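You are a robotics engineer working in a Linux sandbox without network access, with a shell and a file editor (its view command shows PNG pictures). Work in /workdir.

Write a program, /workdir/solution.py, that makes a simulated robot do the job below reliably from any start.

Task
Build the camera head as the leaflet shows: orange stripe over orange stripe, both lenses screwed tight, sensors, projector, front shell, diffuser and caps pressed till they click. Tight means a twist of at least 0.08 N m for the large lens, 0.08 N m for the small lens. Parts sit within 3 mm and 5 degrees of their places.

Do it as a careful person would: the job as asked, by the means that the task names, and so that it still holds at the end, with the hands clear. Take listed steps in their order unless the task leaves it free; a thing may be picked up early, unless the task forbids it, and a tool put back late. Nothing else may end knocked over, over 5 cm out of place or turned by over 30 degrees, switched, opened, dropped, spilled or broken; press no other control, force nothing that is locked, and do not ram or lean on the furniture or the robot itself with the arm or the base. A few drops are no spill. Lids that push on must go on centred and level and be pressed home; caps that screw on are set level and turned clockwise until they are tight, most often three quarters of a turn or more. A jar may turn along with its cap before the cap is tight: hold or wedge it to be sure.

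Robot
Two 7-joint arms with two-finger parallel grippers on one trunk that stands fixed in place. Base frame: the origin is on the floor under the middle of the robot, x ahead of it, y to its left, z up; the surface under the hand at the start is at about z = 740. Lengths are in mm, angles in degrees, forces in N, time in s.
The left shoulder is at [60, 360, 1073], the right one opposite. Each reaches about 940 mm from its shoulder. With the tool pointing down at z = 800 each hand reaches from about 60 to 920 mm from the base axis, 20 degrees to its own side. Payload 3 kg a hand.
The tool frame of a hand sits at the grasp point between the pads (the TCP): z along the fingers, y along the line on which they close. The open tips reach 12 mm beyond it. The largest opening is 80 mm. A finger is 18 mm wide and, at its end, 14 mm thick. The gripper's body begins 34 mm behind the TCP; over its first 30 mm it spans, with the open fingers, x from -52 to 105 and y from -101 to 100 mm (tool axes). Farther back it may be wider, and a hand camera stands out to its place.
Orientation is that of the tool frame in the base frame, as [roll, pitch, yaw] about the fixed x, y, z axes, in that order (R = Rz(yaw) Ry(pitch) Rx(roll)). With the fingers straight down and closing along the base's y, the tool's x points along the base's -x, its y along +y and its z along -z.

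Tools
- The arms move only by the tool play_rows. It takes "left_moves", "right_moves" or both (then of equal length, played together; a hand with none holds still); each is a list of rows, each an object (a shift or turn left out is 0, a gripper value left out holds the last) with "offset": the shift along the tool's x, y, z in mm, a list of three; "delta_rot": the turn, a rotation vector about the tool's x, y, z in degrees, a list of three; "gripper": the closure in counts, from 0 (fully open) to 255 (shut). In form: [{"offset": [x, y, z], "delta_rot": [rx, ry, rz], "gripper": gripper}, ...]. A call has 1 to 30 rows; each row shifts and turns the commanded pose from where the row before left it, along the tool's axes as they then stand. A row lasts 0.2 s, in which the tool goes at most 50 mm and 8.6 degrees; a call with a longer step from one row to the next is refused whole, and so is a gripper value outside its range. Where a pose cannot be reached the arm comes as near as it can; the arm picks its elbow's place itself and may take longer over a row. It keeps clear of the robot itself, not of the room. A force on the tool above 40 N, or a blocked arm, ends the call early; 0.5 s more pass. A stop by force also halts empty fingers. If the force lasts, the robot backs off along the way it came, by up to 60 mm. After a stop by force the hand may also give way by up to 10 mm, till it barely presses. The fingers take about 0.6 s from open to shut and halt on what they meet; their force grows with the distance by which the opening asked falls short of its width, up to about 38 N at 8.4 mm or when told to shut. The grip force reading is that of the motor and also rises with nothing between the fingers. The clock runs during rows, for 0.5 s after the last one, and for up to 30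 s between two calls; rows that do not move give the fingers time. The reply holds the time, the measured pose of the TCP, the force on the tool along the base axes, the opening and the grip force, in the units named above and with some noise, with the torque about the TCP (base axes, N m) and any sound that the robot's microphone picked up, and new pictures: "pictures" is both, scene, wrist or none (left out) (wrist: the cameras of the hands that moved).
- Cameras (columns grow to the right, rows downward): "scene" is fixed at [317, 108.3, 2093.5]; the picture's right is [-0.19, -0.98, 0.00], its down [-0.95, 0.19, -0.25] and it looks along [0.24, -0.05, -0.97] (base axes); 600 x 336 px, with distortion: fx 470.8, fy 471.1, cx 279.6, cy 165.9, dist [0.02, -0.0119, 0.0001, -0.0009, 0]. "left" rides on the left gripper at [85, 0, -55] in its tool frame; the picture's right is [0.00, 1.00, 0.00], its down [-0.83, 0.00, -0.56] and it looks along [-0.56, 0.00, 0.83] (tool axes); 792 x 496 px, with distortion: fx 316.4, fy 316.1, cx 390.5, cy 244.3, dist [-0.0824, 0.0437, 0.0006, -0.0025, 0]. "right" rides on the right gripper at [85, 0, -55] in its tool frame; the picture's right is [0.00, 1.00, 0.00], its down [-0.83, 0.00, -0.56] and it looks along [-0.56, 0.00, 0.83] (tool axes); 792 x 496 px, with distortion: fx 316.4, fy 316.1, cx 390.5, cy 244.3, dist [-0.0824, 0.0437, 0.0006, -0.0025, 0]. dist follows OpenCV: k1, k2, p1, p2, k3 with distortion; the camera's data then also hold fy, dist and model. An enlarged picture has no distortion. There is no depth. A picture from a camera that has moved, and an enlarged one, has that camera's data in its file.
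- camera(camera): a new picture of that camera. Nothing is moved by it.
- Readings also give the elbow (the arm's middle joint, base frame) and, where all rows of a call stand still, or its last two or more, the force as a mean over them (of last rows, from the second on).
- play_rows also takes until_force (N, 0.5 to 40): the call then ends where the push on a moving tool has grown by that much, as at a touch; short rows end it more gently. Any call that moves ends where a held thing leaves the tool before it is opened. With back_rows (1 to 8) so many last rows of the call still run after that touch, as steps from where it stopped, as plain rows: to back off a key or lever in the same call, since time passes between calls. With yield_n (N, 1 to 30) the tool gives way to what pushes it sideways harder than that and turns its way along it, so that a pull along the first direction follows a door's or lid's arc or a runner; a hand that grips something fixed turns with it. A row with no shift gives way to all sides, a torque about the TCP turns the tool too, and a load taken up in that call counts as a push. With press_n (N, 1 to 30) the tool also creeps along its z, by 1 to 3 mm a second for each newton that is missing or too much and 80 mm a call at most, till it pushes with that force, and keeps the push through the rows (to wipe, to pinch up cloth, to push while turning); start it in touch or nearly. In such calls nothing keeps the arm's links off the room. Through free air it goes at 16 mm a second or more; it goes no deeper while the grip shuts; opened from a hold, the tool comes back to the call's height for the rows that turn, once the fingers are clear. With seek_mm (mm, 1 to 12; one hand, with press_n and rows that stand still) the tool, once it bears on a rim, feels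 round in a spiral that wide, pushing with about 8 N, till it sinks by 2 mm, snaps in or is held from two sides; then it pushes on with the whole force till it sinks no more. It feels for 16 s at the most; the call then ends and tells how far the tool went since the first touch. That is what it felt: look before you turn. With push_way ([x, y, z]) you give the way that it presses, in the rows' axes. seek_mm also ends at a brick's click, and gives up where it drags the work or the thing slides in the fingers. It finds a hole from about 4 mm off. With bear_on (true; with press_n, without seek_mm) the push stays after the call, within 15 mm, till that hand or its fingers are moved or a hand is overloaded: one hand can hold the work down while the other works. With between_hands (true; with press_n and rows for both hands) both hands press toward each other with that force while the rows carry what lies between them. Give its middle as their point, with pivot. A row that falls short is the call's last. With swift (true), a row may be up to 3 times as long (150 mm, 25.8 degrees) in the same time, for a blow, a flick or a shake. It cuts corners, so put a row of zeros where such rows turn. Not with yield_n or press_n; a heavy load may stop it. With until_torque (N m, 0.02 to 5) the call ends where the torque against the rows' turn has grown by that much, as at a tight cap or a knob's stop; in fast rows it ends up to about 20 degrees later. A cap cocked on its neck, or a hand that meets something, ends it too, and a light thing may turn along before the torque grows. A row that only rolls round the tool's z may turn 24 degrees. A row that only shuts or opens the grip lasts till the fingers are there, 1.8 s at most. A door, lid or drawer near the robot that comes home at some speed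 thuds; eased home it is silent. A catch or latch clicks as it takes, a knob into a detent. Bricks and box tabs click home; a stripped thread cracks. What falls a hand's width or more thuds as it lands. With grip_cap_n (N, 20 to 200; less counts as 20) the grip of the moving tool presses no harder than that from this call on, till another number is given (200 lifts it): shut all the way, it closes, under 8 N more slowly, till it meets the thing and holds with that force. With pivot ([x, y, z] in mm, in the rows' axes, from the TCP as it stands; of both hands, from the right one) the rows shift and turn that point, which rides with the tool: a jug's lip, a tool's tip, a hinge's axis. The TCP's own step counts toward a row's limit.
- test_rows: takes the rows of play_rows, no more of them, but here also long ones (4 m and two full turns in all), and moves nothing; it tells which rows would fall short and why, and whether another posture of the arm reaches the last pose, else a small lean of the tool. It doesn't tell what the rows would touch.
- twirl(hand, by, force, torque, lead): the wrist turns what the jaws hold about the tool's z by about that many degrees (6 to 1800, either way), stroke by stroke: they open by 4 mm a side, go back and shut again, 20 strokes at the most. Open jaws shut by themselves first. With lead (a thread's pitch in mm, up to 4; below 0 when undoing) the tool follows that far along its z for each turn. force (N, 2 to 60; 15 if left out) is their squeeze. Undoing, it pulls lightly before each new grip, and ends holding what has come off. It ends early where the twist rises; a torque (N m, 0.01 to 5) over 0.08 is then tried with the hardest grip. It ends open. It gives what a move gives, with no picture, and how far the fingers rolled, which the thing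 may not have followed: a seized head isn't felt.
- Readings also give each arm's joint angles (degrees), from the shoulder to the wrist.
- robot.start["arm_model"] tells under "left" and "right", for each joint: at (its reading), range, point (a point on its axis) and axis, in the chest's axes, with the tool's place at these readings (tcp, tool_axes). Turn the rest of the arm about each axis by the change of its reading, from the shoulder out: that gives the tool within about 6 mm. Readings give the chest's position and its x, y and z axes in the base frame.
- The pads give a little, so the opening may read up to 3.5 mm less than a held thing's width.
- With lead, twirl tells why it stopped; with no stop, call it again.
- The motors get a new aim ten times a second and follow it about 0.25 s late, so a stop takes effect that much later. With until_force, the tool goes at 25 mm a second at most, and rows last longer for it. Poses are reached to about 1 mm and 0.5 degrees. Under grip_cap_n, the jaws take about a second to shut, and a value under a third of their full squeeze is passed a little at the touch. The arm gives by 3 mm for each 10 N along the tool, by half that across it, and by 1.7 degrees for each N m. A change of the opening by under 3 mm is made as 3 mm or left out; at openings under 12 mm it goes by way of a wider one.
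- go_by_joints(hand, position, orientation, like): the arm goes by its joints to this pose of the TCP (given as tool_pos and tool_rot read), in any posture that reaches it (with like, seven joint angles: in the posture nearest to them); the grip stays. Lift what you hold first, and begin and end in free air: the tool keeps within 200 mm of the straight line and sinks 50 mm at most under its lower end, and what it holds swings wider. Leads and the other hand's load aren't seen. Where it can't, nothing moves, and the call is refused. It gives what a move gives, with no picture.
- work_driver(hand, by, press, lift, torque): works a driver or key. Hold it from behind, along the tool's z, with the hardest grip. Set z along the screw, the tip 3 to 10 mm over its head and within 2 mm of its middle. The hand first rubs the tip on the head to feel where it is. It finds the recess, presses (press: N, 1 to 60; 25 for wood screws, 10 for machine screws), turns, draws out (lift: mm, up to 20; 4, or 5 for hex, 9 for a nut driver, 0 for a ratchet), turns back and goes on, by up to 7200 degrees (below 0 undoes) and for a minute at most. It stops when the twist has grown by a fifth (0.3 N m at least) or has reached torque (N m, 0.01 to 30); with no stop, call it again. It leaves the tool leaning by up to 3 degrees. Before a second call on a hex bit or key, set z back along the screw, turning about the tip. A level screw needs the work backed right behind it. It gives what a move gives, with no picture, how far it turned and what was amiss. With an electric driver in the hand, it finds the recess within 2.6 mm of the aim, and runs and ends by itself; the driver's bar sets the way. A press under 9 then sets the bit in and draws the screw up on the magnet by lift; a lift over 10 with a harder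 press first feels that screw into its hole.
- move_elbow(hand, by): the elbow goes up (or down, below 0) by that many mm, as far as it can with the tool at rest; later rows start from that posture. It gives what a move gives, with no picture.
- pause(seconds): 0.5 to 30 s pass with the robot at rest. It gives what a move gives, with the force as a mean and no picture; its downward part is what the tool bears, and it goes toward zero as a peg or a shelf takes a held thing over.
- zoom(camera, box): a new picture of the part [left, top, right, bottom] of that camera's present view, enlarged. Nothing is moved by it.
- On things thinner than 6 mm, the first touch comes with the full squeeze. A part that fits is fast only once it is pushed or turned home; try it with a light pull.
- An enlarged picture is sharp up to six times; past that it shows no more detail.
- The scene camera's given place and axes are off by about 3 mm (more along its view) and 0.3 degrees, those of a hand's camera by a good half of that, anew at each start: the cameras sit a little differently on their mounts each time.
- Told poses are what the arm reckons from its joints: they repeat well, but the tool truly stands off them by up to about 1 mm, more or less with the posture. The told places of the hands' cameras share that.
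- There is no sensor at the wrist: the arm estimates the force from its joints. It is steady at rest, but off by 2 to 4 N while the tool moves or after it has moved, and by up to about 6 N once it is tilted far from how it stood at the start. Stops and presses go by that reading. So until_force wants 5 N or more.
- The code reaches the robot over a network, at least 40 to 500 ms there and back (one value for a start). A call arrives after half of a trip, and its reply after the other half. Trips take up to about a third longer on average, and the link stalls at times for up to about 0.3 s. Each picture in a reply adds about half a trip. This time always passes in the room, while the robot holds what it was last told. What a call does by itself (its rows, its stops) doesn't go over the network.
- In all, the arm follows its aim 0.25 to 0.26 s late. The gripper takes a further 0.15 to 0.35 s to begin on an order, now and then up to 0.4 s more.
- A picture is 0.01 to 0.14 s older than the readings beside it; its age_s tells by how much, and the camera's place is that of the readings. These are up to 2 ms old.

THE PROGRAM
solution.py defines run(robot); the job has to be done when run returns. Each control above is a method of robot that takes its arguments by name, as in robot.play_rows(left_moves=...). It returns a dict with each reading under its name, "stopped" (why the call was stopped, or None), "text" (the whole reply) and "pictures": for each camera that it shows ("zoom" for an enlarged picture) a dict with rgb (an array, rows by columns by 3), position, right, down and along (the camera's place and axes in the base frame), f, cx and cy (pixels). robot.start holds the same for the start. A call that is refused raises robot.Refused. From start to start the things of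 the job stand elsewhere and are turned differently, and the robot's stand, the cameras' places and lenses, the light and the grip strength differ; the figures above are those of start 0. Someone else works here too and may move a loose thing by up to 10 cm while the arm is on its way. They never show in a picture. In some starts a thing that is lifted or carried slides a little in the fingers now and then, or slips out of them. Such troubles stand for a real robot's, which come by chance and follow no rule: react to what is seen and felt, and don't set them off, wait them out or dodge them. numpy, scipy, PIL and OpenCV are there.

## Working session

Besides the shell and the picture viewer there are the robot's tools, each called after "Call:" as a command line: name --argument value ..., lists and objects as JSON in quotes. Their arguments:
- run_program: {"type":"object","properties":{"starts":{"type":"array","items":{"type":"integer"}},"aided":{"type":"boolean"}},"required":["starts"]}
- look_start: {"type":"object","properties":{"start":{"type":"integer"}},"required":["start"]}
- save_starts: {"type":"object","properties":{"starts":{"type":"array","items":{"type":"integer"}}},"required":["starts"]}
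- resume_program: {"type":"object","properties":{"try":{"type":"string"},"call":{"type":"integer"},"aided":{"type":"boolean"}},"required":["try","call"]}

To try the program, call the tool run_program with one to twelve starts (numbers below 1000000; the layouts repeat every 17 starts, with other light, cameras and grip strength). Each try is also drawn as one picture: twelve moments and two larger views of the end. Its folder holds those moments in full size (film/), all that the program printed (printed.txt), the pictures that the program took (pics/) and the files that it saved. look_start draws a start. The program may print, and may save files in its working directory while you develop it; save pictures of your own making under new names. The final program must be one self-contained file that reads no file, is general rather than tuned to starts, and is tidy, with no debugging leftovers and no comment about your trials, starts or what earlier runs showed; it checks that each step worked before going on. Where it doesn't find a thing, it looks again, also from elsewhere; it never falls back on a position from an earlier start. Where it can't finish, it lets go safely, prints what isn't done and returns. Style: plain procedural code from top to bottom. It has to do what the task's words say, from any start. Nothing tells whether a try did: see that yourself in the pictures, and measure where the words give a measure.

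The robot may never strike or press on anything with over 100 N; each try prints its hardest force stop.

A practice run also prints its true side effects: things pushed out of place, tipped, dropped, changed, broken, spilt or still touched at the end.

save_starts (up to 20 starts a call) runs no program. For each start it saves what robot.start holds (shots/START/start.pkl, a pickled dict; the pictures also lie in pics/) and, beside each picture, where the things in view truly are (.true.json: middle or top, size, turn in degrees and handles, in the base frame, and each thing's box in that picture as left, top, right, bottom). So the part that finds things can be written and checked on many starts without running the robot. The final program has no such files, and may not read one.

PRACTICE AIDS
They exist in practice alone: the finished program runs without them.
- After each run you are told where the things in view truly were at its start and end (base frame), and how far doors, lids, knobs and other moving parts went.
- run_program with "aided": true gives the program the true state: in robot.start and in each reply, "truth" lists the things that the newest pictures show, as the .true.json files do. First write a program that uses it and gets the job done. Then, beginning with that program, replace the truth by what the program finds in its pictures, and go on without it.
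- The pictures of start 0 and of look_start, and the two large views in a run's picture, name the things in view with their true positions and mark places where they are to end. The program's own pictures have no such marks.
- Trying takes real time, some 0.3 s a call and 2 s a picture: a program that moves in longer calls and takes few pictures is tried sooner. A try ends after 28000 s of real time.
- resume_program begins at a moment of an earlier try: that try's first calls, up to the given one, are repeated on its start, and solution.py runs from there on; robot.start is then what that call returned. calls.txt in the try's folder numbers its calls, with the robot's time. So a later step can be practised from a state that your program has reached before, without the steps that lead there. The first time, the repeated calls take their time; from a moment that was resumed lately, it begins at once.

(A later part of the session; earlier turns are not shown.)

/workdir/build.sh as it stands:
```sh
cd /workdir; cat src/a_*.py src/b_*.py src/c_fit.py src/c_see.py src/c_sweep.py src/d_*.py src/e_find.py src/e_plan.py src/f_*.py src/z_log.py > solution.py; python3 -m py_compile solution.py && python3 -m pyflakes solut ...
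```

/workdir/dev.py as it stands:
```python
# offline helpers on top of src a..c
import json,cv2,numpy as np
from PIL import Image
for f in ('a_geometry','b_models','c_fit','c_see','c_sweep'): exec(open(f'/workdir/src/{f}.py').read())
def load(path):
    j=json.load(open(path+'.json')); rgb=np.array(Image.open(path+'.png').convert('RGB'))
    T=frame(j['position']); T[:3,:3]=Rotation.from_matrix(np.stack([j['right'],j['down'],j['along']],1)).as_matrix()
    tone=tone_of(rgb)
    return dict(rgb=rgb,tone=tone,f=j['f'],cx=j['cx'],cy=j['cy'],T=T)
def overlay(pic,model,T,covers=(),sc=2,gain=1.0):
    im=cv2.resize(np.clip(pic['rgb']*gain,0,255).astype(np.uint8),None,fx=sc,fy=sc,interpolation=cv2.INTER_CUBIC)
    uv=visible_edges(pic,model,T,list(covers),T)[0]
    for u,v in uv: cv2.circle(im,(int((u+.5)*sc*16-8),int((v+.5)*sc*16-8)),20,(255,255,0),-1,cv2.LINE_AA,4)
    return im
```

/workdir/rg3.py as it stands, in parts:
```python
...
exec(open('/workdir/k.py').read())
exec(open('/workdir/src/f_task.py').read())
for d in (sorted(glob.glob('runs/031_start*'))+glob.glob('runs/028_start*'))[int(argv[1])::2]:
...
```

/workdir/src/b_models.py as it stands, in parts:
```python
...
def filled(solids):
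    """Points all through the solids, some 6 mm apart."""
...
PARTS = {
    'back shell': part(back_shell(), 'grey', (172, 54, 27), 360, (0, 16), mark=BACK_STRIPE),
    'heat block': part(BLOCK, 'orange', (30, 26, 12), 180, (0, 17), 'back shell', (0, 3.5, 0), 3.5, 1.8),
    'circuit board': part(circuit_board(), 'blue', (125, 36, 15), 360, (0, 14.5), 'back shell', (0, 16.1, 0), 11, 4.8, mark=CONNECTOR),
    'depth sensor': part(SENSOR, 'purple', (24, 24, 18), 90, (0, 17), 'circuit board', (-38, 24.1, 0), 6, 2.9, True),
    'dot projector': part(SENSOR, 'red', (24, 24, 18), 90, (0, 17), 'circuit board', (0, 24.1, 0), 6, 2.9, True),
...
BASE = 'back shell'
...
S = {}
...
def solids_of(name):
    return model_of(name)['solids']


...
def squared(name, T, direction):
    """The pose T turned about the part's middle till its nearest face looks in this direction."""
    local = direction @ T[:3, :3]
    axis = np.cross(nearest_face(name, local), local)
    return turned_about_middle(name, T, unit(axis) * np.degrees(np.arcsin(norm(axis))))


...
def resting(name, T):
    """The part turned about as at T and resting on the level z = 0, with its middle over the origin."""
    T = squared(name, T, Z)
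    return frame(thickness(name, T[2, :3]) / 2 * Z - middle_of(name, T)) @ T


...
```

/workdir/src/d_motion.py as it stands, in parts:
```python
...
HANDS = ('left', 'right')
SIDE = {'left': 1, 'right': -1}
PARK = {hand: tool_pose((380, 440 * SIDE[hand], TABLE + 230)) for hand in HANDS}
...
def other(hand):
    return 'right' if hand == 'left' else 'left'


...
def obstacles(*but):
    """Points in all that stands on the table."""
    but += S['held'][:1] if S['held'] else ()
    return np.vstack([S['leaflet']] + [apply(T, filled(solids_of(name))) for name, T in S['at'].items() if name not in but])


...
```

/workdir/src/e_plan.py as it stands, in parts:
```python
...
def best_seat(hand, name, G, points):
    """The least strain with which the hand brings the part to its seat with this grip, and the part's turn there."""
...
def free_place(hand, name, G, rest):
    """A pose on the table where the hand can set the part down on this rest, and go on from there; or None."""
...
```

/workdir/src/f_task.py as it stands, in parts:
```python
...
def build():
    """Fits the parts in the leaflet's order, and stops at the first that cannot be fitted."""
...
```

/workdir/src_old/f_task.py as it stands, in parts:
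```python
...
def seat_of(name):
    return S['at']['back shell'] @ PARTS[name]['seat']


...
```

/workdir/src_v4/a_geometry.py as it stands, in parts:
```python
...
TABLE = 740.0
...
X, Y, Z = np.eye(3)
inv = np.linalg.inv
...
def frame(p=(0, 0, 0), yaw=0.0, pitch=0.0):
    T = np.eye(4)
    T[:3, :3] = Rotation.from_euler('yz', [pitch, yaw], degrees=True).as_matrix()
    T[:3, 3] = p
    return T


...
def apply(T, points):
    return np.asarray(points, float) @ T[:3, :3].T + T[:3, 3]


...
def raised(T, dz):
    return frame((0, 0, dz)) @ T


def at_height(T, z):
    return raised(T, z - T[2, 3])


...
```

```bash
cd /workdir && cat src/e_plan.py src/z_log.py
```

```text
# ---------------------------------------------------------------- choosing grips and places

TILTS = (0, 8, -8, 15, -15, 22, -22, 30, -28, 38)


def width(name, G):
    """The part's width between the pads with the grip G, which is the tool's pose in the part's frame."""
    return thickness(name, G[:3, 1])


def spread(name, G):
    """The opening that just clears the part, which is more than its width if the grip is askew."""
    return 2 * np.abs(apply(inv(G), outline(solids_of(name)))[:, 1]).max()


def tip_depth(tilt):
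    return 12 * np.cos(np.radians(tilt)) + 9 * abs(np.sin(np.radians(tilt)))


def grip(name, yaw, tilt):
    """A grip from above; a tilted tool stands higher, so that its tips reach no lower."""
    x, z = PARTS[name]['grip']
    return tool_pose((x, 0, max(z, solids_of(name)[:, 5].max() - 28) + max(tip_depth(tilt) - 12, 0)), yaw, tilt)


def lowest_tcp(tilt):
    """The least height over the table at which the tips and the hand's body clear it."""
    return max(tip_depth(tilt) + 2, 4.2 - apply(tool_pose((0, 0, 0), 0, tilt), BODY_CORNERS)[:, 2].min())


def turning_grips(name, T):
    """Grips for turning up a part that rests at T on its side or on its head.

    The camera is toward the end that is to come up, and the hand leans so that it can lean a quarter turn the other way."""
    tilt, half_height = -35 if 'lens' in name else -32, thickness(name, T[2, :3]) / 2
    if lying(T):
        yaws, half_length = [np.degrees(np.arctan2(T[1, 2], T[0, 2]))], PARTS[name]['size'][2] / 2
        ahead = np.clip(lowest_tcp(tilt + 90) - half_length, 0, 0.4 * half_length)
    else:
        yaws, ahead = yaw_of(T) + np.arange(0, 360, min(PARTS[name]['turn'], 180) or 15), 0
    above = max(lowest_tcp(tilt) - half_height, half_height - 14, 0)
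    return [(0, inv(T) @ frame(middle_of(name, T), yaw) @ tool_pose((ahead, 0, above), 180, tilt)) for yaw in yaws]


def lifting_grips(name, T, most_skew):
    """Grips from above, each with its price, on a part that rests anyhow at T; the pads may have to square it up."""
    heights = apply(T, outline(solids_of(name)))[:, 2]
    point = np.r_[middle_of(name, T)[:2], max(heights.max() - 12, heights.min() + 14)]
    if upright(T):
        point = apply(T, grip(name, 0, 0)[:3, 3])
    level_axis = T[:3, np.abs(T[2, :3]).argmin()]
    grips, shifts = [], np.array([0, 1, -1]) * (40 if PARTS[name]['size'][0] > 100 else 5.5)
    for yaw in np.degrees(np.arctan2(level_axis[1], level_axis[0])) + np.arange(0, 360, 15):
        closing = frame(yaw=yaw)[:3, 1]
        askew = skew(name, T, closing)
        if askew > most_skew or PARTS[name]['size'][0] > 100 and abs(closing @ T[:3, 0]) > 0.12:
            continue
        for tilt, rise, shift in itertools.product(TILTS + (45, 52), (0, 3, 6), shifts):
            z = max(point[2] + rise + max(tip_depth(tilt) - 12, 0), TABLE + lowest_tcp(tilt))
            if z < heights.max() + 8:
                G = inv(T) @ frame((*point[:2], z), yaw) @ tool_pose((shift, 0, 0), 0, tilt)
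                grips.append((1.2 * askew + 4 * rise + 50 * bool(shift), G))
    return grips


def let_go_height(name):
    """The circuit board is let go on its pins just above its seat, where the fingers still clear the walls."""
    return 2.3 if name == 'circuit board' else 0.0


def strain(hand, T, gap, points, least):
    """How awkward the pose is, the more so if it has failed before; infinite if it is out of reach or leaves the
    hand less than the least room."""
    if not in_reach(hand, T, 4) or not in_reach(hand, raised(T, 50), 4):
        return np.inf
    clear = room(T, gap, points)
    if clear < least:
        return np.inf
    bend, aside = wrist_bend(hand, T)
    turn = abs(wrist_turn(hand, T)) + np.degrees(np.arctan2(aside, max(bend, 0) + 20))
    failures = sum(h == hand and norm(untwist(inv(P) @ T)) < 25 for h, P in S['failed'])
    return (max(stretch(hand, T) - 675, 0) / 2 + max(turn - 120, 0) / 2 + turn / 30 + 3 * max(aside / 2 - bend - 5, 0)
            + abs(tilt_of(T)) + 3 * max(least + 7 - clear, 0) + 35 * failures)


def pick_strain(hand, name, T, G, points):
    """The strain of a grip on the part at T, with a small price on a change of hand or yaw, so that plans last."""
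    change = 6 if hand in S['parked'] else min(abs(wrap(yaw_of(T @ G) - yaw_of(S['aim'][hand]))) / 10, 5)
    return strain(hand, T @ G, spread(name, G) + 9, points, 3) + change


def best_seat(hand, name, G, points):
    """The least strain with which the hand brings the part to its seat with this grip, and the part's turn there."""
    is_round = PARTS[name]['turn'] == 0
    options = [(np.inf, 0)]
    for turn in range(0, 360, 15 if is_round else max(PARTS[name]['turn'], 180)):
        T = raised(seat_of(name, turn), let_go_height(name)) @ G
        askew = abs(wrap(yaw_of(T) - yaw_of(S['at'][BASE]), 180)) if is_round else 0
        if askew < 38:
            options.append((strain(hand, T, width(name, G) + 7, points, 2 if is_round else 0.1) + askew / 6, turn))
    return min(options)


def fitting_grips(name):
    """The grips with which the part can go in: a lens needs an upright tool, a part that clicks nearly so."""
    yaws = (90, -90) if name == 'heat block' else (0, 180) if PARTS[name]['turn'] else range(0, 360, 15)
    tilts = TILTS[:1 if 'lens' in name else 3 if PARTS[name]['clicks'] else 7]
    return [grip(name, yaw, tilt) for tilt in tilts for yaw in yaws]


def seat_in_reach(name):
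    points = obstacles(name)
    return any(best_seat(hand, name, G, points)[0] < np.inf for G in fitting_grips(name) for hand in HANDS)


def fitting_plan(name, T, points):
    """The best (cost, hand, grip) that takes the part from the pose T to its seat."""
    best = np.inf, None, None
    for G, hand in itertools.product(fitting_grips(name), HANDS):
        cost = pick_strain(hand, name, T, G, points) + (3 * abs(tilt_of(G)) if PARTS[name]['clicks'] else 0)
        if cost < best[0]:
            best = min(best, (cost + best_seat(hand, name, G, points)[0], hand, G), key=cost_of)
    return best


def lifting_plan(name, T, grips, points):
    """The best (cost, hand, grip) out of these grips, each with its price, that lifts the part from the pose T."""
    best = np.inf, None, None
    for (price, G), hand in itertools.product(sorted(grips, key=lambda g: g[0] + abs(tilt_of(T @ g[1]))), HANDS):
        if price + abs(tilt_of(T @ G)) < best[0]:
            best = min(best, (price + pick_strain(hand, name, T, G, points), hand, G), key=cost_of)
    return best


def next_plan(name, T, points):
    """The plan that fits the part, or turns it up if it has tipped over; a part that leans can do neither."""
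    if not is_level(name, T):
        return np.inf, None, None
    return fitting_plan(name, T, points) if upright(T) else lifting_plan(name, T, turning_grips(name, T), points)


def fetching_plan(name, T, points, most_skew=42):
    """The plan that just lifts the part, to set it down in a better place."""
    return lifting_plan(name, T, lifting_grips(name, T, most_skew), points)


def cost_of(plan):
    return plan[0]


def choose(name):
    """What to do next with the part: (whether it goes straight to its seat or is turned up, hand, grip), or None."""
    points, T = obstacles(name), S['at'][name]
    plan, direct = next_plan(name, T, points), True
    if plan[0] > 90:
        cost, hand, G = fetching_plan(name, T, points)
        if cost + (1000 if name in S['set down'] else 60) < plan[0]:
            plan, direct = (cost, hand, G), False
    log('plan', name, direct, round(plan[0], 1), plan[1], None if plan[2] is None else (round(yaw_of(plan[2])), round(tilt_of(plan[2]))))
    return (direct, *plan[1:]) if plan[0] < np.inf else None


def will_be_hemmed_in(name):
    """Whether the growing assembly will leave the hand little room to take this part when its turn comes."""
    before = list(PARTS)[:list(PARTS).index(name)]
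    others = obstacles(name, *before)
    built = np.vstack([others] + [apply(seat_of(n), filled(PARTS[n]['model']['solids'])) for n in before])
    without, with_it = [fetching_plan(name, S['at'][name], points, 1)[0] for points in (others, built)]
    return with_it > without + 45


def ends_in_reach(T):
    """Whether both ends of the back shell at the pose T are well within reach of a hand that points down."""
    return all(any(in_reach(hand, T @ tool_pose((x, 0, 40), yaw), 25) for hand in HANDS for yaw in (0, 180))
               for x in (-78, 78))


def free_place(hand, name, G, rest):
    """A pose on the table where the hand can set the part down on this rest, and go on from there; or None."""
    points, rest = obstacles(name), raised(rest, max(lowest_tcp(tilt_of(rest @ G)) - 1.9 - (rest @ G)[2, 3], 0))
    radius = norm(apply(rest, outline(solids_of(name)))[:, :2], axis=1).max()
    grid = np.array([(x, y, TABLE) for x in range(380, 740, 20) for y in range(-320, 321, 20)], float)
    clear = KDTree(points[:, :2]).query(grid[:, :2])[0] - radius
    near = S['aim'][hand][:2, 3] if name == BASE else (S['at'][BASE][:2, 3] + (520, 0)) / 2
    order = np.argsort(norm(grid[:, :2] - near, axis=1) + 6 * np.maximum(55 - clear, 0))
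    best = np.inf, None
    for k, i in enumerate(order[clear[order] > (-25 if radius > 60 else 15)][::3]):
        if any(norm(P[:2, 3] - grid[i, :2]) < 50 for _, P in S['failed']):
            continue
        for turn in (0, 25, -25, 50, -50, 75, -75, 100, -100, 125, -125, 150, -150, 180):
            T = frame(grid[i], yaw_of(S['aim'][hand]) - yaw_of(rest @ G) + turn) @ rest
            cost = strain(hand, T @ G, width(name, G) + 12, points, 2) - abs(tilt_of(T @ G)) + k + abs(turn) / 20
            if cost < best[0] and distance(points, solids_of(name), T) > 15:
                if name == BASE:
                    cost += abs(turn) if ends_in_reach(T) else np.inf
                elif name == S['step'] or not upright(T):
                    cost += min(next_plan(name, T, points)[0], 200)
                best = min(best, (cost, T), key=cost_of)
        if best[0] < k + (45 if upright(rest) else 100):
            break
    return best[1]


def log(*items, quiet=False, keep=None):
    if quiet:
        return
    out = []
    for v in items:
        if isinstance(v, np.ndarray) and v.shape == (4, 4):
            v = f'({v[0, 3]:.1f} {v[1, 3]:.1f} {v[2, 3]:.1f} y{yaw_of(v):.1f}' + (f' lean{lean_of(v):.0f})' if 3 < lean_of(v) < 170 else ')')
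        elif isinstance(v, np.ndarray):
            v = '[' + ' '.join(f'{x:g}' for x in v.ravel() + 0.0) + ']'
        out.append(str(v))
    if keep is not None:
        import pickle
        out.append(f"#{keep['n']}")
        pickle.dump(({k: v for k, v in keep.items() if k not in ('tone', 'masks', 'rgb')}, {k: v for k, v in S.items() if k in ('balance', 'at', 'fitted', 'held', 'lost', 'seen', 'taken at', 'paper', 'leaflet')}), open(f"kept{keep['n']}.pkl", 'wb'))
    if items[0] in ('=====',):
        import pickle
        pickle.dump({k: v for k, v in S.items() if k not in ('robot', 'reply')}, open(f"state_{int(S['reply']['clock'])}.pkl", 'wb'))
    with open('log.txt', 'a') as f:
        f.write(f"{S['reply']['clock']:.0f} " + ' '.join(out) + '\n')
```

```bash
cd /workdir && cat src/f_task.py
```

```text
# ---------------------------------------------------------------- taking a part and setting it down


def holds(hand):
    """Whether the part is still between the fingers; one that is not counts as lost on the hand's last way."""
    if S['held']:
        name, held = S['held']
        if -3.6 < reading(hand, 'finger_gap') - width(name, inv(held)) < 2.5:
            S['held at'] = measured(hand)
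            return True
        log('DROPPED', name, reading(hand, 'finger_gap'), measured(hand), S['held at'])
        back = (S['held at'] - measured(hand))[:2, 3]
        place = measured(hand)[:2, 3] + unit(back) * min(norm(back), 40)
        S['at'][name], S['held'] = frame((*place, TABLE)), None
        S['lost'].add(name)
        set_gap(hand, max(reading(hand, 'finger_gap') + 8, 20))
        go(hand, raised(measured(hand), 60))
    return False


def take(hand, name, G):
    """Measures the part from above and from between the fingers, then grips it; tells whether it holds it."""
    if elbow_astray(hand):
        park(hand)
    before = S['at'][name]
    T, points = before @ G, obstacles(name)
    gap = max(np.minimum(spread(name, G) + np.array([9, 12, 16]), 80), key=lambda gap: min(room(T, gap, points), 10) + gap / 100)
    set_gap(hand, gap)
    level = tool_pose(T[:3, 3] + 75 * Z, yaw_of(T))
    if not travel(hand, [*open_views(hand, level, [(55, 0), (25, 0), (0, 0)]), raised(T, 75)][0]):
        S['failed'].append((hand, T))
        return False
    above = inspect(hand, name, any_way=name != BASE and on_table(name, before))
    T = S['at'][name] @ G
    if not above or norm(untwist(inv(before) @ S['at'][name])[3:]) > 20 or room(T, gap, points) < 1.5 or not in_reach(hand, T):
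        return False
    there = travel(hand, raised(T, 58)) and (lower(hand, T, 5) < 1.5 or lower(hand, T, 2) < 1.5)
    if there and abs(tilt_of(T)) < 31:  # beyond that the camera looks too flat along the table
        pic = snap(hand, around(solids_of(name), S['at'][name], 8))
        views = [(view, covers(view, name)) for view in (pic, above)]
        turn = free_turn(name, before, 2)
        there = fit_level(views[:1], model_of(name), S['at'][name], 3, turn)[1] > 0.45
        both = fit_level(views, model_of(name), S['at'][name], 1, turn, 0.7)[0]
        log('at grip', there, (both - S['at'][name])[:3, 3].round(2), keep=pic)
        T = both @ G
    if not there:
        log('NOT THERE', name, measured(hand), T)
        S['lost'].add(name)
        S['failed'].append((hand, T))
        go(hand, raised(S['aim'][hand], 70))
        return False
    go(hand, T)
    set_gap(hand, 0)
    # The pads centre the part and square it up; along them it stays where it was.
    d = untwist(inv(T) @ measured(hand))
    held = squared(name, inv(G), Y)
    S['held'] = name, twist(np.array([-d[0], -middle_of(name, held)[1], -d[2], 0, -d[4], 0])) @ held
    S['taken at'] = S['at'].pop(name) if name != BASE else S['at'][name]
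    S['held at'], S['grip'], S['seen'] = T, T, S['held'][1]
    log('gripped', reading(hand, 'finger_gap'), reading(hand, 'grip_force'))
    if not holds(hand):
        S['failed'].append((hand, T))
        return False
    follow_slide(hand, first=True)
    go(hand, raised(T, 25), step=10)
    return holds(hand)


def follow_slide(hand, first=False):
    """Looks whether the part has slid in the fingers and takes that up; tells whether its pose there is known.

    Small differences at the first look are the camera's own, and later looks are compared with that one."""
    now = seen_in_hand(hand)
    if now is None:
        return False
    name, held = S['held']
    slide = now @ inv(S['seen'])
    d = untwist(slide)
    if norm(d[:3]) > (1.2 if first else 0.8) or abs(d[4]) > 1.4:
        log('SLID', name, d.round(1), first)
        S['held'], S['seen'] = (name, slide @ held), now
    elif first:
        S['seen'] = now
    return True


def release(hand, play=7):
    """Takes the push off the part, opens the fingers and lifts them clear; a pad that clings is rocked loose."""
    (name, held), T = S['held'], measured(hand)
    move(hand, T, step=3)
    set_gap(hand, width(name, inv(held)) + play)
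    S['held'], unloaded = None, reading(hand, 'force')[2]
    for _ in range(3):
        move(hand, *[raised(T, 20)] * 4, step=10)
        log('lifted', unloaded, reading(hand, 'force')[2])
        if reading(hand, 'force')[2] > min(unloaded - 4.5, -3) or abs(tilt_of(T)) > 25:
            break
        log('CLINGS')
        lower(hand, T, 5, 12)
        move(hand, T @ frame(pitch=8), T, until_force=20)
    go(hand, raised(T, 65), step=20)


def set_down(hand, turn_up=False):
    """Sets the held part down on a free place, else where it came from; with turn_up after a quarter turn."""
    name, held = S['held']
    rest = resting(name, S['grip'] @ frame(pitch=90 * turn_up) @ held)
    for last in (False, False, True):
        T = None if last or BASE in S['lost'] else free_place(hand, name, inv(S['held'][1]), rest)
        log('set down', name, T)
        T = S['taken at'] if T is None else T
        there = travel(hand, raised(T @ inv(S['held'][1]), 30))
        if holds(hand) and there:
            follow_slide(hand)
            goal = raised(T @ inv(S['held'][1]), -0.7)
            there = go(hand, raised(goal, 12), step=10) and (lower(hand, goal, 2) < 4 or lower(hand, goal, 1) < 9)
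        if not holds(hand):
            return
        if there or last:
            release(hand, 12)
            S['at'][name] = T if T is S['taken at'] else at_height(T, TABLE + rest[2, 3])
            S['set down'].add(name)
            return
        S['failed'].append((hand, T @ inv(held)))
        go(hand, raised(measured(hand), 40))


def move_aside(name):
    """Lifts a part and sets it down in a better place; tells whether a hand could get at it."""
    for _ in range(4):
        if name in S['lost'] and not find_again(name):
            return False
        cost, hand, G = fetching_plan(name, S['at'][name], obstacles(name))
        log('aside', name, round(cost, 1))
        if cost == np.inf:
            return False
        if take(hand, name, G):
            set_down(hand)
            return True
    return False


def drag(name):
    """Draws a part that no grip can get at into the open, with the shut fingers bearing on its top; tells whether
    a hand could get there."""
    T, points = S['at'][name], obstacles(name)
    top = np.r_[middle_of(name, T)[:2], apply(T, outline(solids_of(name)))[:, 2].max()]
    ways = [55 * frame(yaw=yaw)[:3, 0] for yaw in range(0, 360, 20)]
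    way = max(ways, key=lambda w: sum(distance(points, solids_of(name), frame(s * w) @ T) for s in (0.2, 0.5, 1)) - w[0] / 20)
    poses = [(hand, tool_pose(top + tip_depth(tilt) * Z, yaw, tilt))
             for hand in HANDS for yaw in range(0, 360, 20) for tilt in TILTS + (45, 52)]
    cost, hand, P = min(((strain(h, P, 0, points, 2) + strain(h, frame(way) @ P, 0, points, 2), h, P) for h, P in poses), key=cost_of)
    log('drag', name, round(cost, 1), hand, P, way.round())
    if cost == np.inf:
        return False
    set_gap(hand, 0)
    if travel(hand, raised(P, 20)):
        lower(hand, raised(P, -6), 1.5, 6)
        move(hand, *[S['aim'][hand]] * 5, frame(way) @ S['aim'][hand], step=5, press_n=8)
        log('dragged', measured(hand), reading(hand, 'force'))
        S['aim'][hand] = measured(hand)
        go(hand, raised(S['aim'][hand], 70), step=20)
    S['lost'].add(name)
    return True


def make_room(name):
    """Moves a loose neighbour that keeps the hand from the part, or else the part itself; tells whether it could."""
    T = S['at'][name]
    beside = sorted((n for n in S['at'] if n not in (name, BASE)), key=lambda n: norm((S['at'][n] - T)[:2, 3]))
    for count in range(1, 4):
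        if fetching_plan(name, T, obstacles(name, *beside[:count]))[0] < np.inf:
            return any(move_aside(n) for n in beside[:count][::-1]) or drag(name)
    return drag(name)


# ---------------------------------------------------------------- putting a part in

# Where a part that meets the rim of its seat is tried next, along and across the pads.
SHIFTS = np.array(sorted(itertools.product((0, 0.8, -0.8, 1.6, -1.6), (0, 0.7, -0.7, 1.4, -1.4)), key=norm)[:17])
HARDEST_PUSH = 35


def hover(name, turn):
    """The tool's pose with the held part over its seat, clear of all that is built."""
    return at_height(seat_of(name, turn), TABLE + solids_of(BASE)[:, 5].max() + 18) @ inv(S['held'][1])


def measure_seat(hand, name, turn):
    """Measures the part that takes this one up from two places, and ends over it; gives the seat's pose, or None."""
    if PARTS[name]['size'][0] > 100:  # a long part hides all that is under it
        looks = open_views(hand, raised(hover(name, turn), 25), [(0, 75), (0, -75), (0, 110), (0, -110)])[:2]
    else:
        looks = open_views(hand, raised(hover(name, turn), 15), [(55, 0), (30, 0), (0, 50), (0, -50), (-40, 0)])[:1] + [None]
    pics = []
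    for look in looks:
        if not travel(hand, hover(name, turn) if look is None else look):
            return None
        pic = inspect(hand, BASE) if not pics or look is not None else snap(hand, around(solids_of(name), seat_of(name), 28))
        if pic is None:
            return None
        pics.append(pic)
    if not pics:
        return None
    base = PARTS[name]['base']
    T, matched = fit_level([(pic, covers(pic, base)) for pic in pics], model_of(base), seat_of(base), 1.2,
                           free_turn(base, frame(), 0.6), 0.7)
    log('seat', round(matched, 2), untwist(inv(seat_of(base)) @ T)[[0, 1, 2, 5]].round(2), keep=pics[-1])
    if matched < 0.5 or looks[-1] is not None and not travel(hand, hover(name, turn)):
        return None
    return T @ inv(PARTS[base]['seat']) @ PARTS[name]['seat'] @ frame(yaw=turn)


def enter(hand, name, seat, shifts):
    """Lowers the held part into its seat, with these shifts in turn while it meets the rim; tells whether it is in."""
    p, rubber = PARTS[name], 'bumper' in name
    if rubber:  # its slot is a close fit, and narrows in a hard grip
        shifts = shifts * (0.75, 0.55)
        set_gap(hand, 0, 20)
    for count, shift in enumerate(shifts):
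        if count % 3 == 0 and not follow_slide(hand) and count == 0:
            return False
        goal = frame(frame(yaw=yaw_of(S['aim'][hand]))[:3, :2] @ shift) @ seat @ inv(S['held'][1])
        if 'lens' in name and (abs(S['held'][1][0, 3]) > 1.3 or abs(tilt_of(goal)) > 2):
            return False  # it would wobble round the tool's axis
        if rubber and count == 0:  # passes the shell's top edge on the outside
            outside = frame(2.2 * seat[:3, 0]) @ goal
            go(hand, raised(outside, 52), step=10)
            lower(hand, raised(outside, 44), 2)
        if not go(hand, raised(goal, p['rim'] + 3), step=12):
            return False
        error = (measured(hand) - goal)[:2, 3]  # log
        bottom = let_go_height(name) or -4.5
        height = lower(hand, raised(goal, bottom), *((2.0, 14) if rubber else (1.2, 8))) + bottom
        log('touch', tuple(shift.round(2).tolist()), round(height, 2), error.round(2), (measured(hand) - goal)[:2, 3].round(2), np.array(reading(hand, 'force')), S['clicked'])
        if not holds(hand) or height < -3.7:
            return False
        if height < p['entered']:
            return True
        move(hand, at_height(S['aim'][hand], goal[2, 3] + p['rim'] + 3), step=8)
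    return False


def press(hand, most):
    """Pushes straight down, step by step, till a click is heard or the push is at its most.

    The arm gives askew under load, so the aim yields to the sideways force that grows with the push."""
    at_touch = np.array(reading(hand, 'force'))
    for _ in range(24):
        force = np.array(reading(hand, 'force'))
        spare = most - force[2]
        if S['clicked'] or spare < 2:
            break
        step = np.r_[0.12 * (force - at_touch)[:2], -min(2.2, GIVE * spare)]
        if not move(hand, frame(step) @ S['aim'][hand], step=1.3):
            break
    log('pressed', np.array(reading(hand, 'force')), round((measured(hand) - S['aim'][hand])[2, 3], 1), S['clicked'])


def push_home(hand, name):
    """Presses on the part's top with the fingers shut."""
    top = seat_of(name) @ frame((PARTS[name]['grip'][0], 0, PARTS[name]['size'][2] + 12))
    T = tool_pose(top[:3, 3], yaw_of(S['aim'][hand]))
    set_gap(hand, 0)
    if travel(hand, raised(T, PARTS[name]['rim'] + 12)):
        lower(hand, raised(T, -3), 1.5)
        press(hand, HARDEST_PUSH if PARTS[name]['clicks'] else 12)
        move(hand, measured(hand), step=3)
        go(hand, raised(T, 65), step=20)


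def twirl(hand, by, torque):
    """Turns what is between the fingers, clockwise above zero; tells whether the twist rose to this torque."""
    S['reply'] = S['robot'].twirl(hand=hand, by=by, force=25, torque=torque, lead=float(np.sign(by)))
    S['aim'][hand] = measured(hand)
    log('twirl', measured(hand), S['reply'].get('fingers rolled'), S['reply']['stopped'])
    return 'torque asked' in (S['reply']['stopped'] or '')


def screw(hand):
    """Runs the lens down its thread and tightens it well beyond the twist asked for; tells whether it is tight.

    A lens that gets tight in under three turns is cocked."""
    rolled = 0
    for _ in range(5):
        stopped = twirl(hand, 800, 0.12)
        rolled += S['reply']['fingers rolled']
        if stopped and twirl(hand, 40, 0.24):
            return rolled > 1080
    return False


def unscrew(hand):
    """Turns the lens back out and keeps hold of it."""
    twirl(hand, -1800, 0.6)
    set_gap(hand, 0)


def picture_of_seat(hand, name):
    """A picture of the assembly with this part in it, and all that may hide the rest of the assembly there."""
    pic = snap(hand, np.vstack([around(solids_of(BASE), S['at'][BASE], 12), around(solids_of(name), seat_of(name), 8)]))
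    return pic, covers(pic, BASE) + [(solids_of(name), seat_of(name))]


def follow_turn(hand, name):
    """Measures the assembly anew, as it may have turned along with this lens."""
    views = [picture_of_seat(hand, name)]
    guesses = [seat_of(name, turn) @ inv(PARTS[name]['seat']) for turn in range(0, -41, -8)]
    T, matched = max((fit_level(views, model_of(BASE), T, 6, 5) for T in guesses), key=lambda f: f[1])
    log('turned', round(matched, 2), T, keep=views[0][0])
    if matched > 0.55:
        S['at'][BASE] = T
    else:
        S['lost'].add(BASE)


def height_over_seat(hand, name):
    """How far the part stands above its seat as the camera sees it, from several places if need be; or None.

    The assembly is measured in the same picture, so that the camera's own errors cancel."""
    looks = open_views(hand, raised(S['aim'][hand], 10), [(40, 0), (0, 50), (0, -50), (-40, 0)])
    for look in [None, *looks[:2]]:
        if look is not None:
            travel(hand, look)
        pic, hiding = picture_of_seat(hand, name)
        reach = 2.5 if look is None else 4
        seat = fit_level([(pic, hiding)], model_of(BASE), S['at'][BASE], reach, reach, 1.5)[0] @ PARTS[name]['seat']
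        fits = [fit([(pic, model_of(name), covers(pic, name))], raised(seat, z), (0, 0, 3.5, 0, 0, 0), (0.3, 0.3, 9, 0.1, 0.1, 0.1))
                for z in np.arange(0, PARTS[name]['rim'] + 3, 5)]
        T, matched = max(fits, key=lambda f: f[1])
        log('seated', name, round(matched, 2), untwist(inv(seat) @ T)[2].round(2), keep=pic)
        if matched > 0.62:
            return (T - seat)[2, 3]
    return None


def see_home(hand, name):
    """Checks that the part in its seat is home, and pushes it if it stands high; one that isn't counts as loose again."""
    clicks = PARTS[name]['clicks']
    for pushed in (False, True):
        if clicks and S['clicked']:
            return True
        height = height_over_seat(hand, name)
        if height is not None and abs(height) < (1.2 * pushed if clicks else 2.2):
            return True
        if pushed or not clicks and (height or 0) <= 0:
            break
        log('PUSH HOME')
        push_home(hand, name)
    log('NOT HOME', name, height)
    S['at'][name] = raised(seat_of(name), height or 0)
    if height is None:
        S['lost'].add(name)
    return False


def make_fast(hand, name, seat):
    """Presses or screws the part home and lets go; tells whether it is home."""
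    clicks = PARTS[name]['clicks']
    if 'lens' in name:
        if not screw(hand):
            unscrew(hand)
            return False
        release(hand)
        follow_turn(hand, name)
        return True
    if clicks or (measured(hand) @ S['held'][1] - seat)[2, 3] > 3:
        press(hand, HARDEST_PUSH if clicks else 20)
    log('home', name, round((measured(hand) @ S['held'][1] - seat)[2, 3], 2), S['clicked'])
    release(hand)
    return see_home(hand, name)


def put_in(hand, name, G):
    """Brings the held part to its seat and makes it fast; tells whether it is."""
    turn = best_seat(hand, name, G, obstacles())[1]
    seat = measure_seat(hand, name, turn)
    if not holds(hand):
        return False
    S['clicked'] = False
    # A sensor's slot is hidden, and fits its connector one way in two: what meets the rim at first is turned.
    keyed = PARTS[name]['turn'] == 90
    if seat is not None and enter(hand, name, seat, SHIFTS[:3] if keyed and name not in S['turned'] else SHIFTS):
        return make_fast(hand, name, seat)
    if S['held'] and seat is not None:
        go(hand, hover(name, turn), step=12)
    if S['held'] and seat is not None and keyed:
        S['held'], S['seen'] = (name, S['held'][1] @ frame(yaw=90)), S['seen'] @ frame(yaw=90)
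        S['taken at'] = S['taken at'] @ frame(yaw=90)
        S['turned'].add(name)
    else:
        S['failed'].append((hand, seat_of(name, turn) @ G))
    return False


def fell_into_seat(name):
    """Whether the part that was just found again lies in its seat, and is home there after a push at most."""
    off = inv(seat_of(name)) @ S['at'][name]
    turn = max(lean_of(off), abs(wrap(yaw_of(off), PARTS[name]['turn'] or 1)))
    if 'lens' in name or norm(off[:2, 3]) > 2.5 or off[2, 3] > PARTS[name]['entered'] + 1 or turn > 5:
        return False
    poses = [(hand, seat_of(name) @ tool_pose((0, 0, 90), yaw)) for hand in HANDS for yaw in (0, 180)]
    hand, T = min(poses, key=lambda pose: strain(*pose, 0, obstacles(), 5) + 6 * (pose[0] in S['parked']))
    S['clicked'] = False
    return travel(hand, T) and see_home(hand, name)


def build_in(name):
    """Takes one step after another till the part is in its seat; tells whether it is."""
    for _ in range(20):
        if BASE in S['lost'] and not find_again(BASE):
            return False
        if name in S['lost']:
            if not find_again(name):
                return False
            S['turned'].discard(name)
            if fell_into_seat(name):
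                del S['at'][name]
                return True
            continue
        if not seat_in_reach(name):
            if not move_aside(BASE):
                return False
            continue
        step = choose(name)
        if step is None:
            if not make_room(name):
                return False
            continue
        direct, hand, G = step
        if take(hand, name, G):
            if direct and upright(S['taken at']) and put_in(hand, name, G):
                return True
            if holds(hand):
                set_down(hand, turn_up=direct and not upright(S['taken at']))
    return False


def set_up(robot):
    """Parks the hands and finds how their cameras sit; tells whether that worked."""
    S.update({'robot': robot, 'reply': robot.start, 'at': {}, 'fitted': [BASE], 'held': None, 'clicked': False, 'failed': [],
              'lost': set(), 'parked': set(), 'set down': set(), 'turned': set(), 'leaflet': np.zeros((0, 3)), 'paper': []})
    S['aim'] = {hand: measured(hand) for hand in HANDS}
    S['mount'] = {hand: MOUNT for hand in HANDS}
    S['balance'] = {hand: white_balance(hand) for hand in HANDS}
    S['shoulder'] = {hand: np.add(robot.start['chest position'], robot.start['arm_model'][hand]['point'][0]) for hand in HANDS}
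    for hand in HANDS:
        park(hand)
    return all(any(calibrate(hand) for _ in range(3)) for hand in HANDS)


def build():
    """Fits the parts in the leaflet's order, and stops at the first that cannot be fitted."""
    for name in list(PARTS)[1:]:
        S['step'], S['failed'] = name, []
        log('=====', name, *[np.round(reading(h, 'joint angles')) for h in HANDS])
        for later in [n for n in S['at'] if n not in (BASE, name)]:
            if will_be_hemmed_in(later):
                move_aside(later)
        if not build_in(name):
            return
        S['fitted'].append(name)


def run(robot):
    try:
        if set_up(robot) and find(list(PARTS), least=6):
            build()
    except robot.Refused as refusal:
        print('A move was refused:', refusal)
        S['aim'] = {hand: measured(hand) for hand in HANDS}
    for hand in HANDS:
        if hand not in S['parked'] and holds(hand):
            set_down(hand)
        park(hand)
    left = [name for name in PARTS if name not in S['fitted']]
    print('Not fitted: ' + ', '.join(left) if left else 'The camera head is built.')
```

```bash
cd /workdir && cat pl.py; cat ed.py; cat an.py; python3 - <<'E'
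import pickle,numpy as np
L=pickle.load(open('layouts.pkl','rb'))
print(list(L)[:20], len(L))
k=list(L)[0]
print({n:T[:3,3].round() for n,T in L[k][0].items()}, L[k][1].shape)
E
```

```text
import sys,time
sys.argv=['x']; __name__='lib'
exec(open('/workdir/k.py').read())
L=pickle.load(open('layouts.pkl','rb'))
for st,(at,P) in L.items():
    S.update({'at':dict(at),'leaflet':P,'fitted':[BASE],'held':None,'failed':[],'parked':set(HANDS),'set down':set(),'lost':set(),
      'shoulder':{h:np.array([60,360*SIDE[h],1073.]) for h in HANDS},'aim':{h:tool_pose((380,440*SIDE[h],970)) for h in HANDS}})
    t=time.time(); out=[]
    for n in list(PARTS)[1:]:
        before=list(PARTS)[:list(PARTS).index(n)]
        others=obstacles(n,*before); built=np.vstack([others]+[apply(seat_of(k),filled(PARTS[k]['model']['solids'])) for k in before])
        a,b=[fetching_plan(n,S['at'][n],p,1)[0] for p in (others,built)]
        if b>40: out.append((n,round(a),round(b) if b<1e9 else b) if a<1e9 else (n,a))
    print(st,out,round(time.time()-t,1))
def sub(p,a,b):
    p='/workdir/src/'+p+'.py'; s=open(p).read(); assert s.count(a)>=1,(p,a); open(p,'w').write(s.replace(a,b))
def cut(p,a,b,new):
    p='/workdir/src/'+p+'.py'; s=open(p).read(); i=s.index(a); j=s.index(b,i) if b else len(s); open(p,'w').write(s[:i]+new+s[j:])
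import sys,glob,re
for d in sorted(glob.glob(f'runs/{sys.argv[1]}_start*')):
    L=open(d+'/log.txt').read().split('\n'); step='survey'; out={}; grip=0
    for l in L:
        w=l.split()
        if len(w)<2: continue
        if w[1]=='=====': step=l.split('===== ')[1].split(' [')[0]; continue
        o=out.setdefault(step,{'g':0,'t':0,'x':[]})
        if w[1]=='gripped': o['g']+=1; grip=int(w[0])
        if w[1]=='touch': o['t']+=1
        if w[1]=='DROPPED': o['x'].append(f'DROP@{w[0]}(+{int(w[0])-grip}s)')
        if w[1] in('NOT','PUSH','ELBOW','wide','route','aside'): o['x'].append(w[1]+(w[2] if w[1] in('NOT','route') else '')+'@'+w[0])
        if w[1]=='SLID': 
            v=[float(x) for x in re.search(r'\[(.*?)\]',l)[1].split()]; o['x'].append(f'slid({v[0]:g},{v[2]:g},{v[4]:g})')
        if w[1]=='stopped' and 'left the tool' not in l: o['x'].append('STOP@'+w[0])
        if w[1]=='found' and step!='survey': o['x'].append('refind@'+w[0])
    print(d[-3:],'; '.join(f"{s} g{o['g']} t{o['t']} "+' '.join(o['x'][:9]) for s,o in out.items() if o['x'] or o['g']>(2 if 'sensor' in s or 'proj' in s else 1) or o['t']>(4 if 'sensor' in s or 'proj' in s else 2)))
[0, 1, 2, 3, 4, 5, 6, 7, 9, 10, 11, 12, 13, 14, 15, 16] 16
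{'large lens': array([630., -63., 740.]), 'back shell': array([719.,  31., 740.]), 'colour sensor': array([662., 258., 740.]), 'circuit board': array([751., 196., 740.]), 'depth sensor': array([719., 133., 740.]), 'dot projector': array([792., 268., 740.]), 'large cap': array([ 796., -124.,  740.]), 'first bumper': array([565., 169., 740.]), 'heat block': array([472.,  -2., 740.]), 'second bumper': array([539., -40., 740.]), 'diffuser': array([ 729., -232.,  740.]), 'small lens': array([ 729., -166.,  752.]), 'small cap': array([ 789., -242.,  740.]), 'front shell': array([ 582., -250.,  740.])} (1848, 3)
```

```bash
cd /workdir && cat k.py | head -40; python3 - <<'E'
import pickle,numpy as np
L=pickle.load(open('layouts.pkl','rb'))
names=list(L[0][0])
def yaw(T): return np.degrees(np.arctan2(-T[0,1],T[1,1]))
for n in names:
    P=np.array([L[k][0][n][:2,3] for k in L]); Y=np.array([yaw(L[k][0][n]) for k in L])
    print(n,P.min(0).round(),P.max(0).round(),np.sort(Y.round()).astype(int).tolist())
E
```

```text
# k.py run n [names...]: overlay of kept pictures
import sys,pickle
exec(open('/workdir/dev.py').read())
def kept(run,n):
    pic,st=pickle.load(open(f'/workdir/runs/{run}/kept{n}.pkl','rb'))
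    if 'rgb' not in pic:
        import glob
        pic['rgb']=np.array(Image.open(sorted(glob.glob(f'/workdir/runs/{run}/pics/*_zoom.png'),key=lambda f:int(f.split('/')[-1].split('_')[0]))[int(n)-1]).convert('RGB'))
    if 'hand' in pic: pic['rgb']=np.clip(pic['rgb']*st['balance'][pic['hand']],0,255).astype(np.uint8)
    pic['tone']=tone_of(pic['rgb'])
    S.update(st); return pic
for f in ('d_motion','e_find','e_plan'): exec(open(f'/workdir/src/{f}.py').read())
def log(*a,**k): pass
if __name__=='__main__':
    ims=[]
    for n in sys.argv[2].split(','):
        pic=kept(sys.argv[1],n); im=None
        for name in sys.argv[3:]:
            T=S['at'][name] if name in S['at'] else seat_of(name)
            o=overlay(pic,model_of(name),T,covers(pic,name),sc=1); im=o if im is None else np.maximum(im,o)
            print(n,name,len(visible_edges(pic,model_of(name),T,covers(pic,name),T)[0]))
        ims.append(cv2.resize((pic['rgb'] if im is None else im)[::-1,::-1],(640,400)))
    while len(ims)%2: ims.append(ims[0]*0)
    Image.fromarray(np.vstack([np.hstack(ims[i:i+2]) for i in range(0,len(ims),2)])).save('pics/a.png')
large lens [ 544. -274.] [804.  -1.] [0, 0, 0, 0, 0, 0, 0, 0, 0, 0, 0, 0, 0, 0, 0, 0]
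back shell [ 541. -167.] [719.  59.] [-179, -123, -106, -102, -98, -97, -94, -93, -86, -66, -12, -6, 5, 84, 84, 88]
colour sensor [615. 102.] [890. 366.] [-10, 5, 9, 21, 21, 27, 30, 38, 42, 45, 52, 66, 67, 69, 70, 80]
circuit board [ 376. -196.] [786. 416.] [-171, -111, -82, -54, -29, -25, -24, 3, 3, 8, 12, 29, 108, 114, 119, 130]
depth sensor [616. -58.] [791. 183.] [-3, -3, -1, 3, 8, 18, 25, 27, 28, 30, 37, 55, 59, 61, 65, 78]
dot projector [614. -10.] [859. 268.] [2, 4, 39, 40, 45, 48, 53, 56, 61, 62, 62, 67, 68, 69, 73, 80]
large cap [ 654. -308.] [805.  14.] [0, 0, 0, 0, 0, 0, 0, 0, 0, 0, 0, 0, 0, 0, 0, 0]
first bumper [ 468. -223.] [764. 351.] [-166, -156, -153, -131, -120, -118, -115, -107, -37, 28, 31, 44, 73, 90, 131, 144]
heat block [ 421. -176.] [871. 471.] [4, 20, 25, 27, 60, 72, 82, 93, 99, 109, 113, 115, 143, 155, 166, 172]
second bumper [ 426. -202.] [833. 353.] [-166, -147, -128, -81, -60, -41, 4, 8, 29, 54, 59, 93, 105, 133, 136, 166]
diffuser [ 585. -405.] [ 816. -203.] [0, 0, 0, 0, 0, 0, 0, 0, 0, 0, 0, 0, 0, 0, 0, 0]
small lens [ 544. -362.] [740. -68.] [-78, -47, 0, 0, 0, 0, 0, 0, 0, 0, 0, 0, 0, 0, 165, 168]
small cap [ 625. -379.] [ 820. -133.] [0, 0, 0, 0, 0, 0, 0, 0, 0, 0, 0, 0, 0, 0, 0, 0]
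front shell [ 490. -449.] [ 601. -103.] [-123, -121, -119, -115, -107, -97, -92, -91, -91, -90, -85, -81, -81, -78, -63, -59]
```

```bash
cd /workdir && cat dev.py | head -30; cat > ps.py <<'E'
import sys,time
A=sys.argv[1:]; sys.argv=['x']; __name__='lib'
exec(open('/workdir/k.py').read())
exec(open('/workdir/src/f_task.py').read())
L=pickle.load(open('layouts.pkl','rb'))
names=list(PARTS)
RNG={n:(np.min([L[k][0][n][:2,3] for k in L],0)-15,np.max([L[k][0][n][:2,3] for k in L],0)+15) for n in names}
def sample(seed):
    r=np.random.default_rng(seed); S['fitted']=[BASE]
    while True:
        at0,leaf=L[r.choice(list(L))]; at={}; pts=leaf[leaf[:,2]<770]
        for n in sorted(names,key=lambda n:-PARTS[n]['size'][0]):
            for _ in range(200):
                p=np.clip(at0[n][:2,3]+r.normal(0,45,2),*RNG[n]); T=frame((*p,TABLE),r.uniform(0,360))
                if n=='small lens' and r.random()<0.25: T=T@resting(n,frame(pitch=90))
                q=apply(T,filled(solids_of(n)))
                behind=q[:,0].max()>np.interp(q[:,1].mean(),*leaf[leaf[:,2]<741][:45][:,[1,0]].T)-19
                if not behind and KDTree(pts[:,:2]).query(q[:,:2])[0].min()>21: at[n]=T; pts=np.vstack([pts,q]); break
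            else: break
        if len(at)==len(names): return at,leaf
EV=[]
def take(hand,name,G):
    T=S['at'][name]@G; S['parked']={other(hand)}; S['aim'][hand]=raised(T,25); S['aim'][other(hand)]=PARK[other(hand)]
    S['held']=name,squared(name,inv(G),Y); S['taken at']=S['at'].pop(name) if name!=BASE else S['at'][name]; S['grip']=T
    pts=obstacles(); 
    return True
def holds(hand): return bool(S['held'])
def set_down(hand,turn_up=False):
    name,held=S['held']; rest=resting(name,S['grip']@frame(pitch=90*turn_up)@held)
    T=free_place(hand,name,inv(held),rest)
    EV.append(f"down:{name}{'' if T is not None else ':NOPLACE'}")
    S['at'][name]=S['taken at'] if T is None else at_height(T,TABLE+rest[2,3]); S['set down'].add(name); S['held']=None
    S['aim'][hand]=raised(S['at'][name]@inv(held),60)
def put_in(hand,name,G):
    c,turn=best_seat(hand,name,G,obstacles())
    if c>60: EV.append(f'seat{c:.0f}:{name}')
    S['aim'][hand]=raised(seat_of(name,turn)@G,60)
    if PARTS[name]['turn']==90 and name not in S['turned'] and R.random()<0.5:
        S['held']=(name,S['held'][1]@frame(yaw=90)); S['taken at']=S['taken at']@frame(yaw=90); S['turned'].add(name); return False
    S['held']=None
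    if 'lens' in name: S['at'][BASE]=S['at'][BASE]@frame(yaw=-R.uniform(0,8))
    return True
def drag(name):
    EV.append('DRAG:'+name); return False
for seed in range(int(A[0]),int(A[1])):
    at,leaf=sample(seed); R=np.random.default_rng(seed); EV.clear()
    S.update({'at':dict(at),'leaflet':leaf,'fitted':[BASE],'held':None,'failed':[],'parked':set(HANDS),'set down':set(),'lost':set(),'turned':set(),
      'shoulder':{h:np.array([60,360*SIDE[h],1073.]) for h in HANDS},'aim':dict(PARK)})
    reading=lambda h,k:np.zeros(7)
    t=time.time(); build()
    print(seed,'OK' if len(S['fitted'])==14 else 'FAIL '+S['step'],round(time.time()-t),[e for e in EV if not('sensor' in e or 'proj' in e) or ':NO' in e or 'DRAG' in e],flush=True)
E
timeout 300 python3 ps.py 0 3
```

```text
# offline helpers on top of src a..c
import json,cv2,numpy as np
from PIL import Image
for f in ('a_geometry','b_models','c_fit','c_see','c_sweep'): exec(open(f'/workdir/src/{f}.py').read())
def load(path):
    j=json.load(open(path+'.json')); rgb=np.array(Image.open(path+'.png').convert('RGB'))
    T=frame(j['position']); T[:3,:3]=Rotation.from_matrix(np.stack([j['right'],j['down'],j['along']],1)).as_matrix()
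    tone=tone_of(rgb)
    return dict(rgb=rgb,tone=tone,f=j['f'],cx=j['cx'],cy=j['cy'],T=T)
def overlay(pic,model,T,covers=(),sc=2,gain=1.0):
    im=cv2.resize(np.clip(pic['rgb']*gain,0,255).astype(np.uint8),None,fx=sc,fy=sc,interpolation=cv2.INTER_CUBIC)
    uv=visible_edges(pic,model,T,list(covers),T)[0]
    for u,v in uv: cv2.circle(im,(int((u+.5)*sc*16-8),int((v+.5)*sc*16-8)),20,(255,255,0),-1,cv2.LINE_AA,4)
    return im
0 OK 35 ['down:circuit board']
1 OK 38 []
2 OK 39 []
```

```bash
cd /workdir && sh build.sh; (OMP_NUM_THREADS=1 OPENBLAS_NUM_THREADS=1 nohup nice -n 19 python3 ps.py 3 160 > ps1.txt 2>&1 &)
```

```text
(no output)
```

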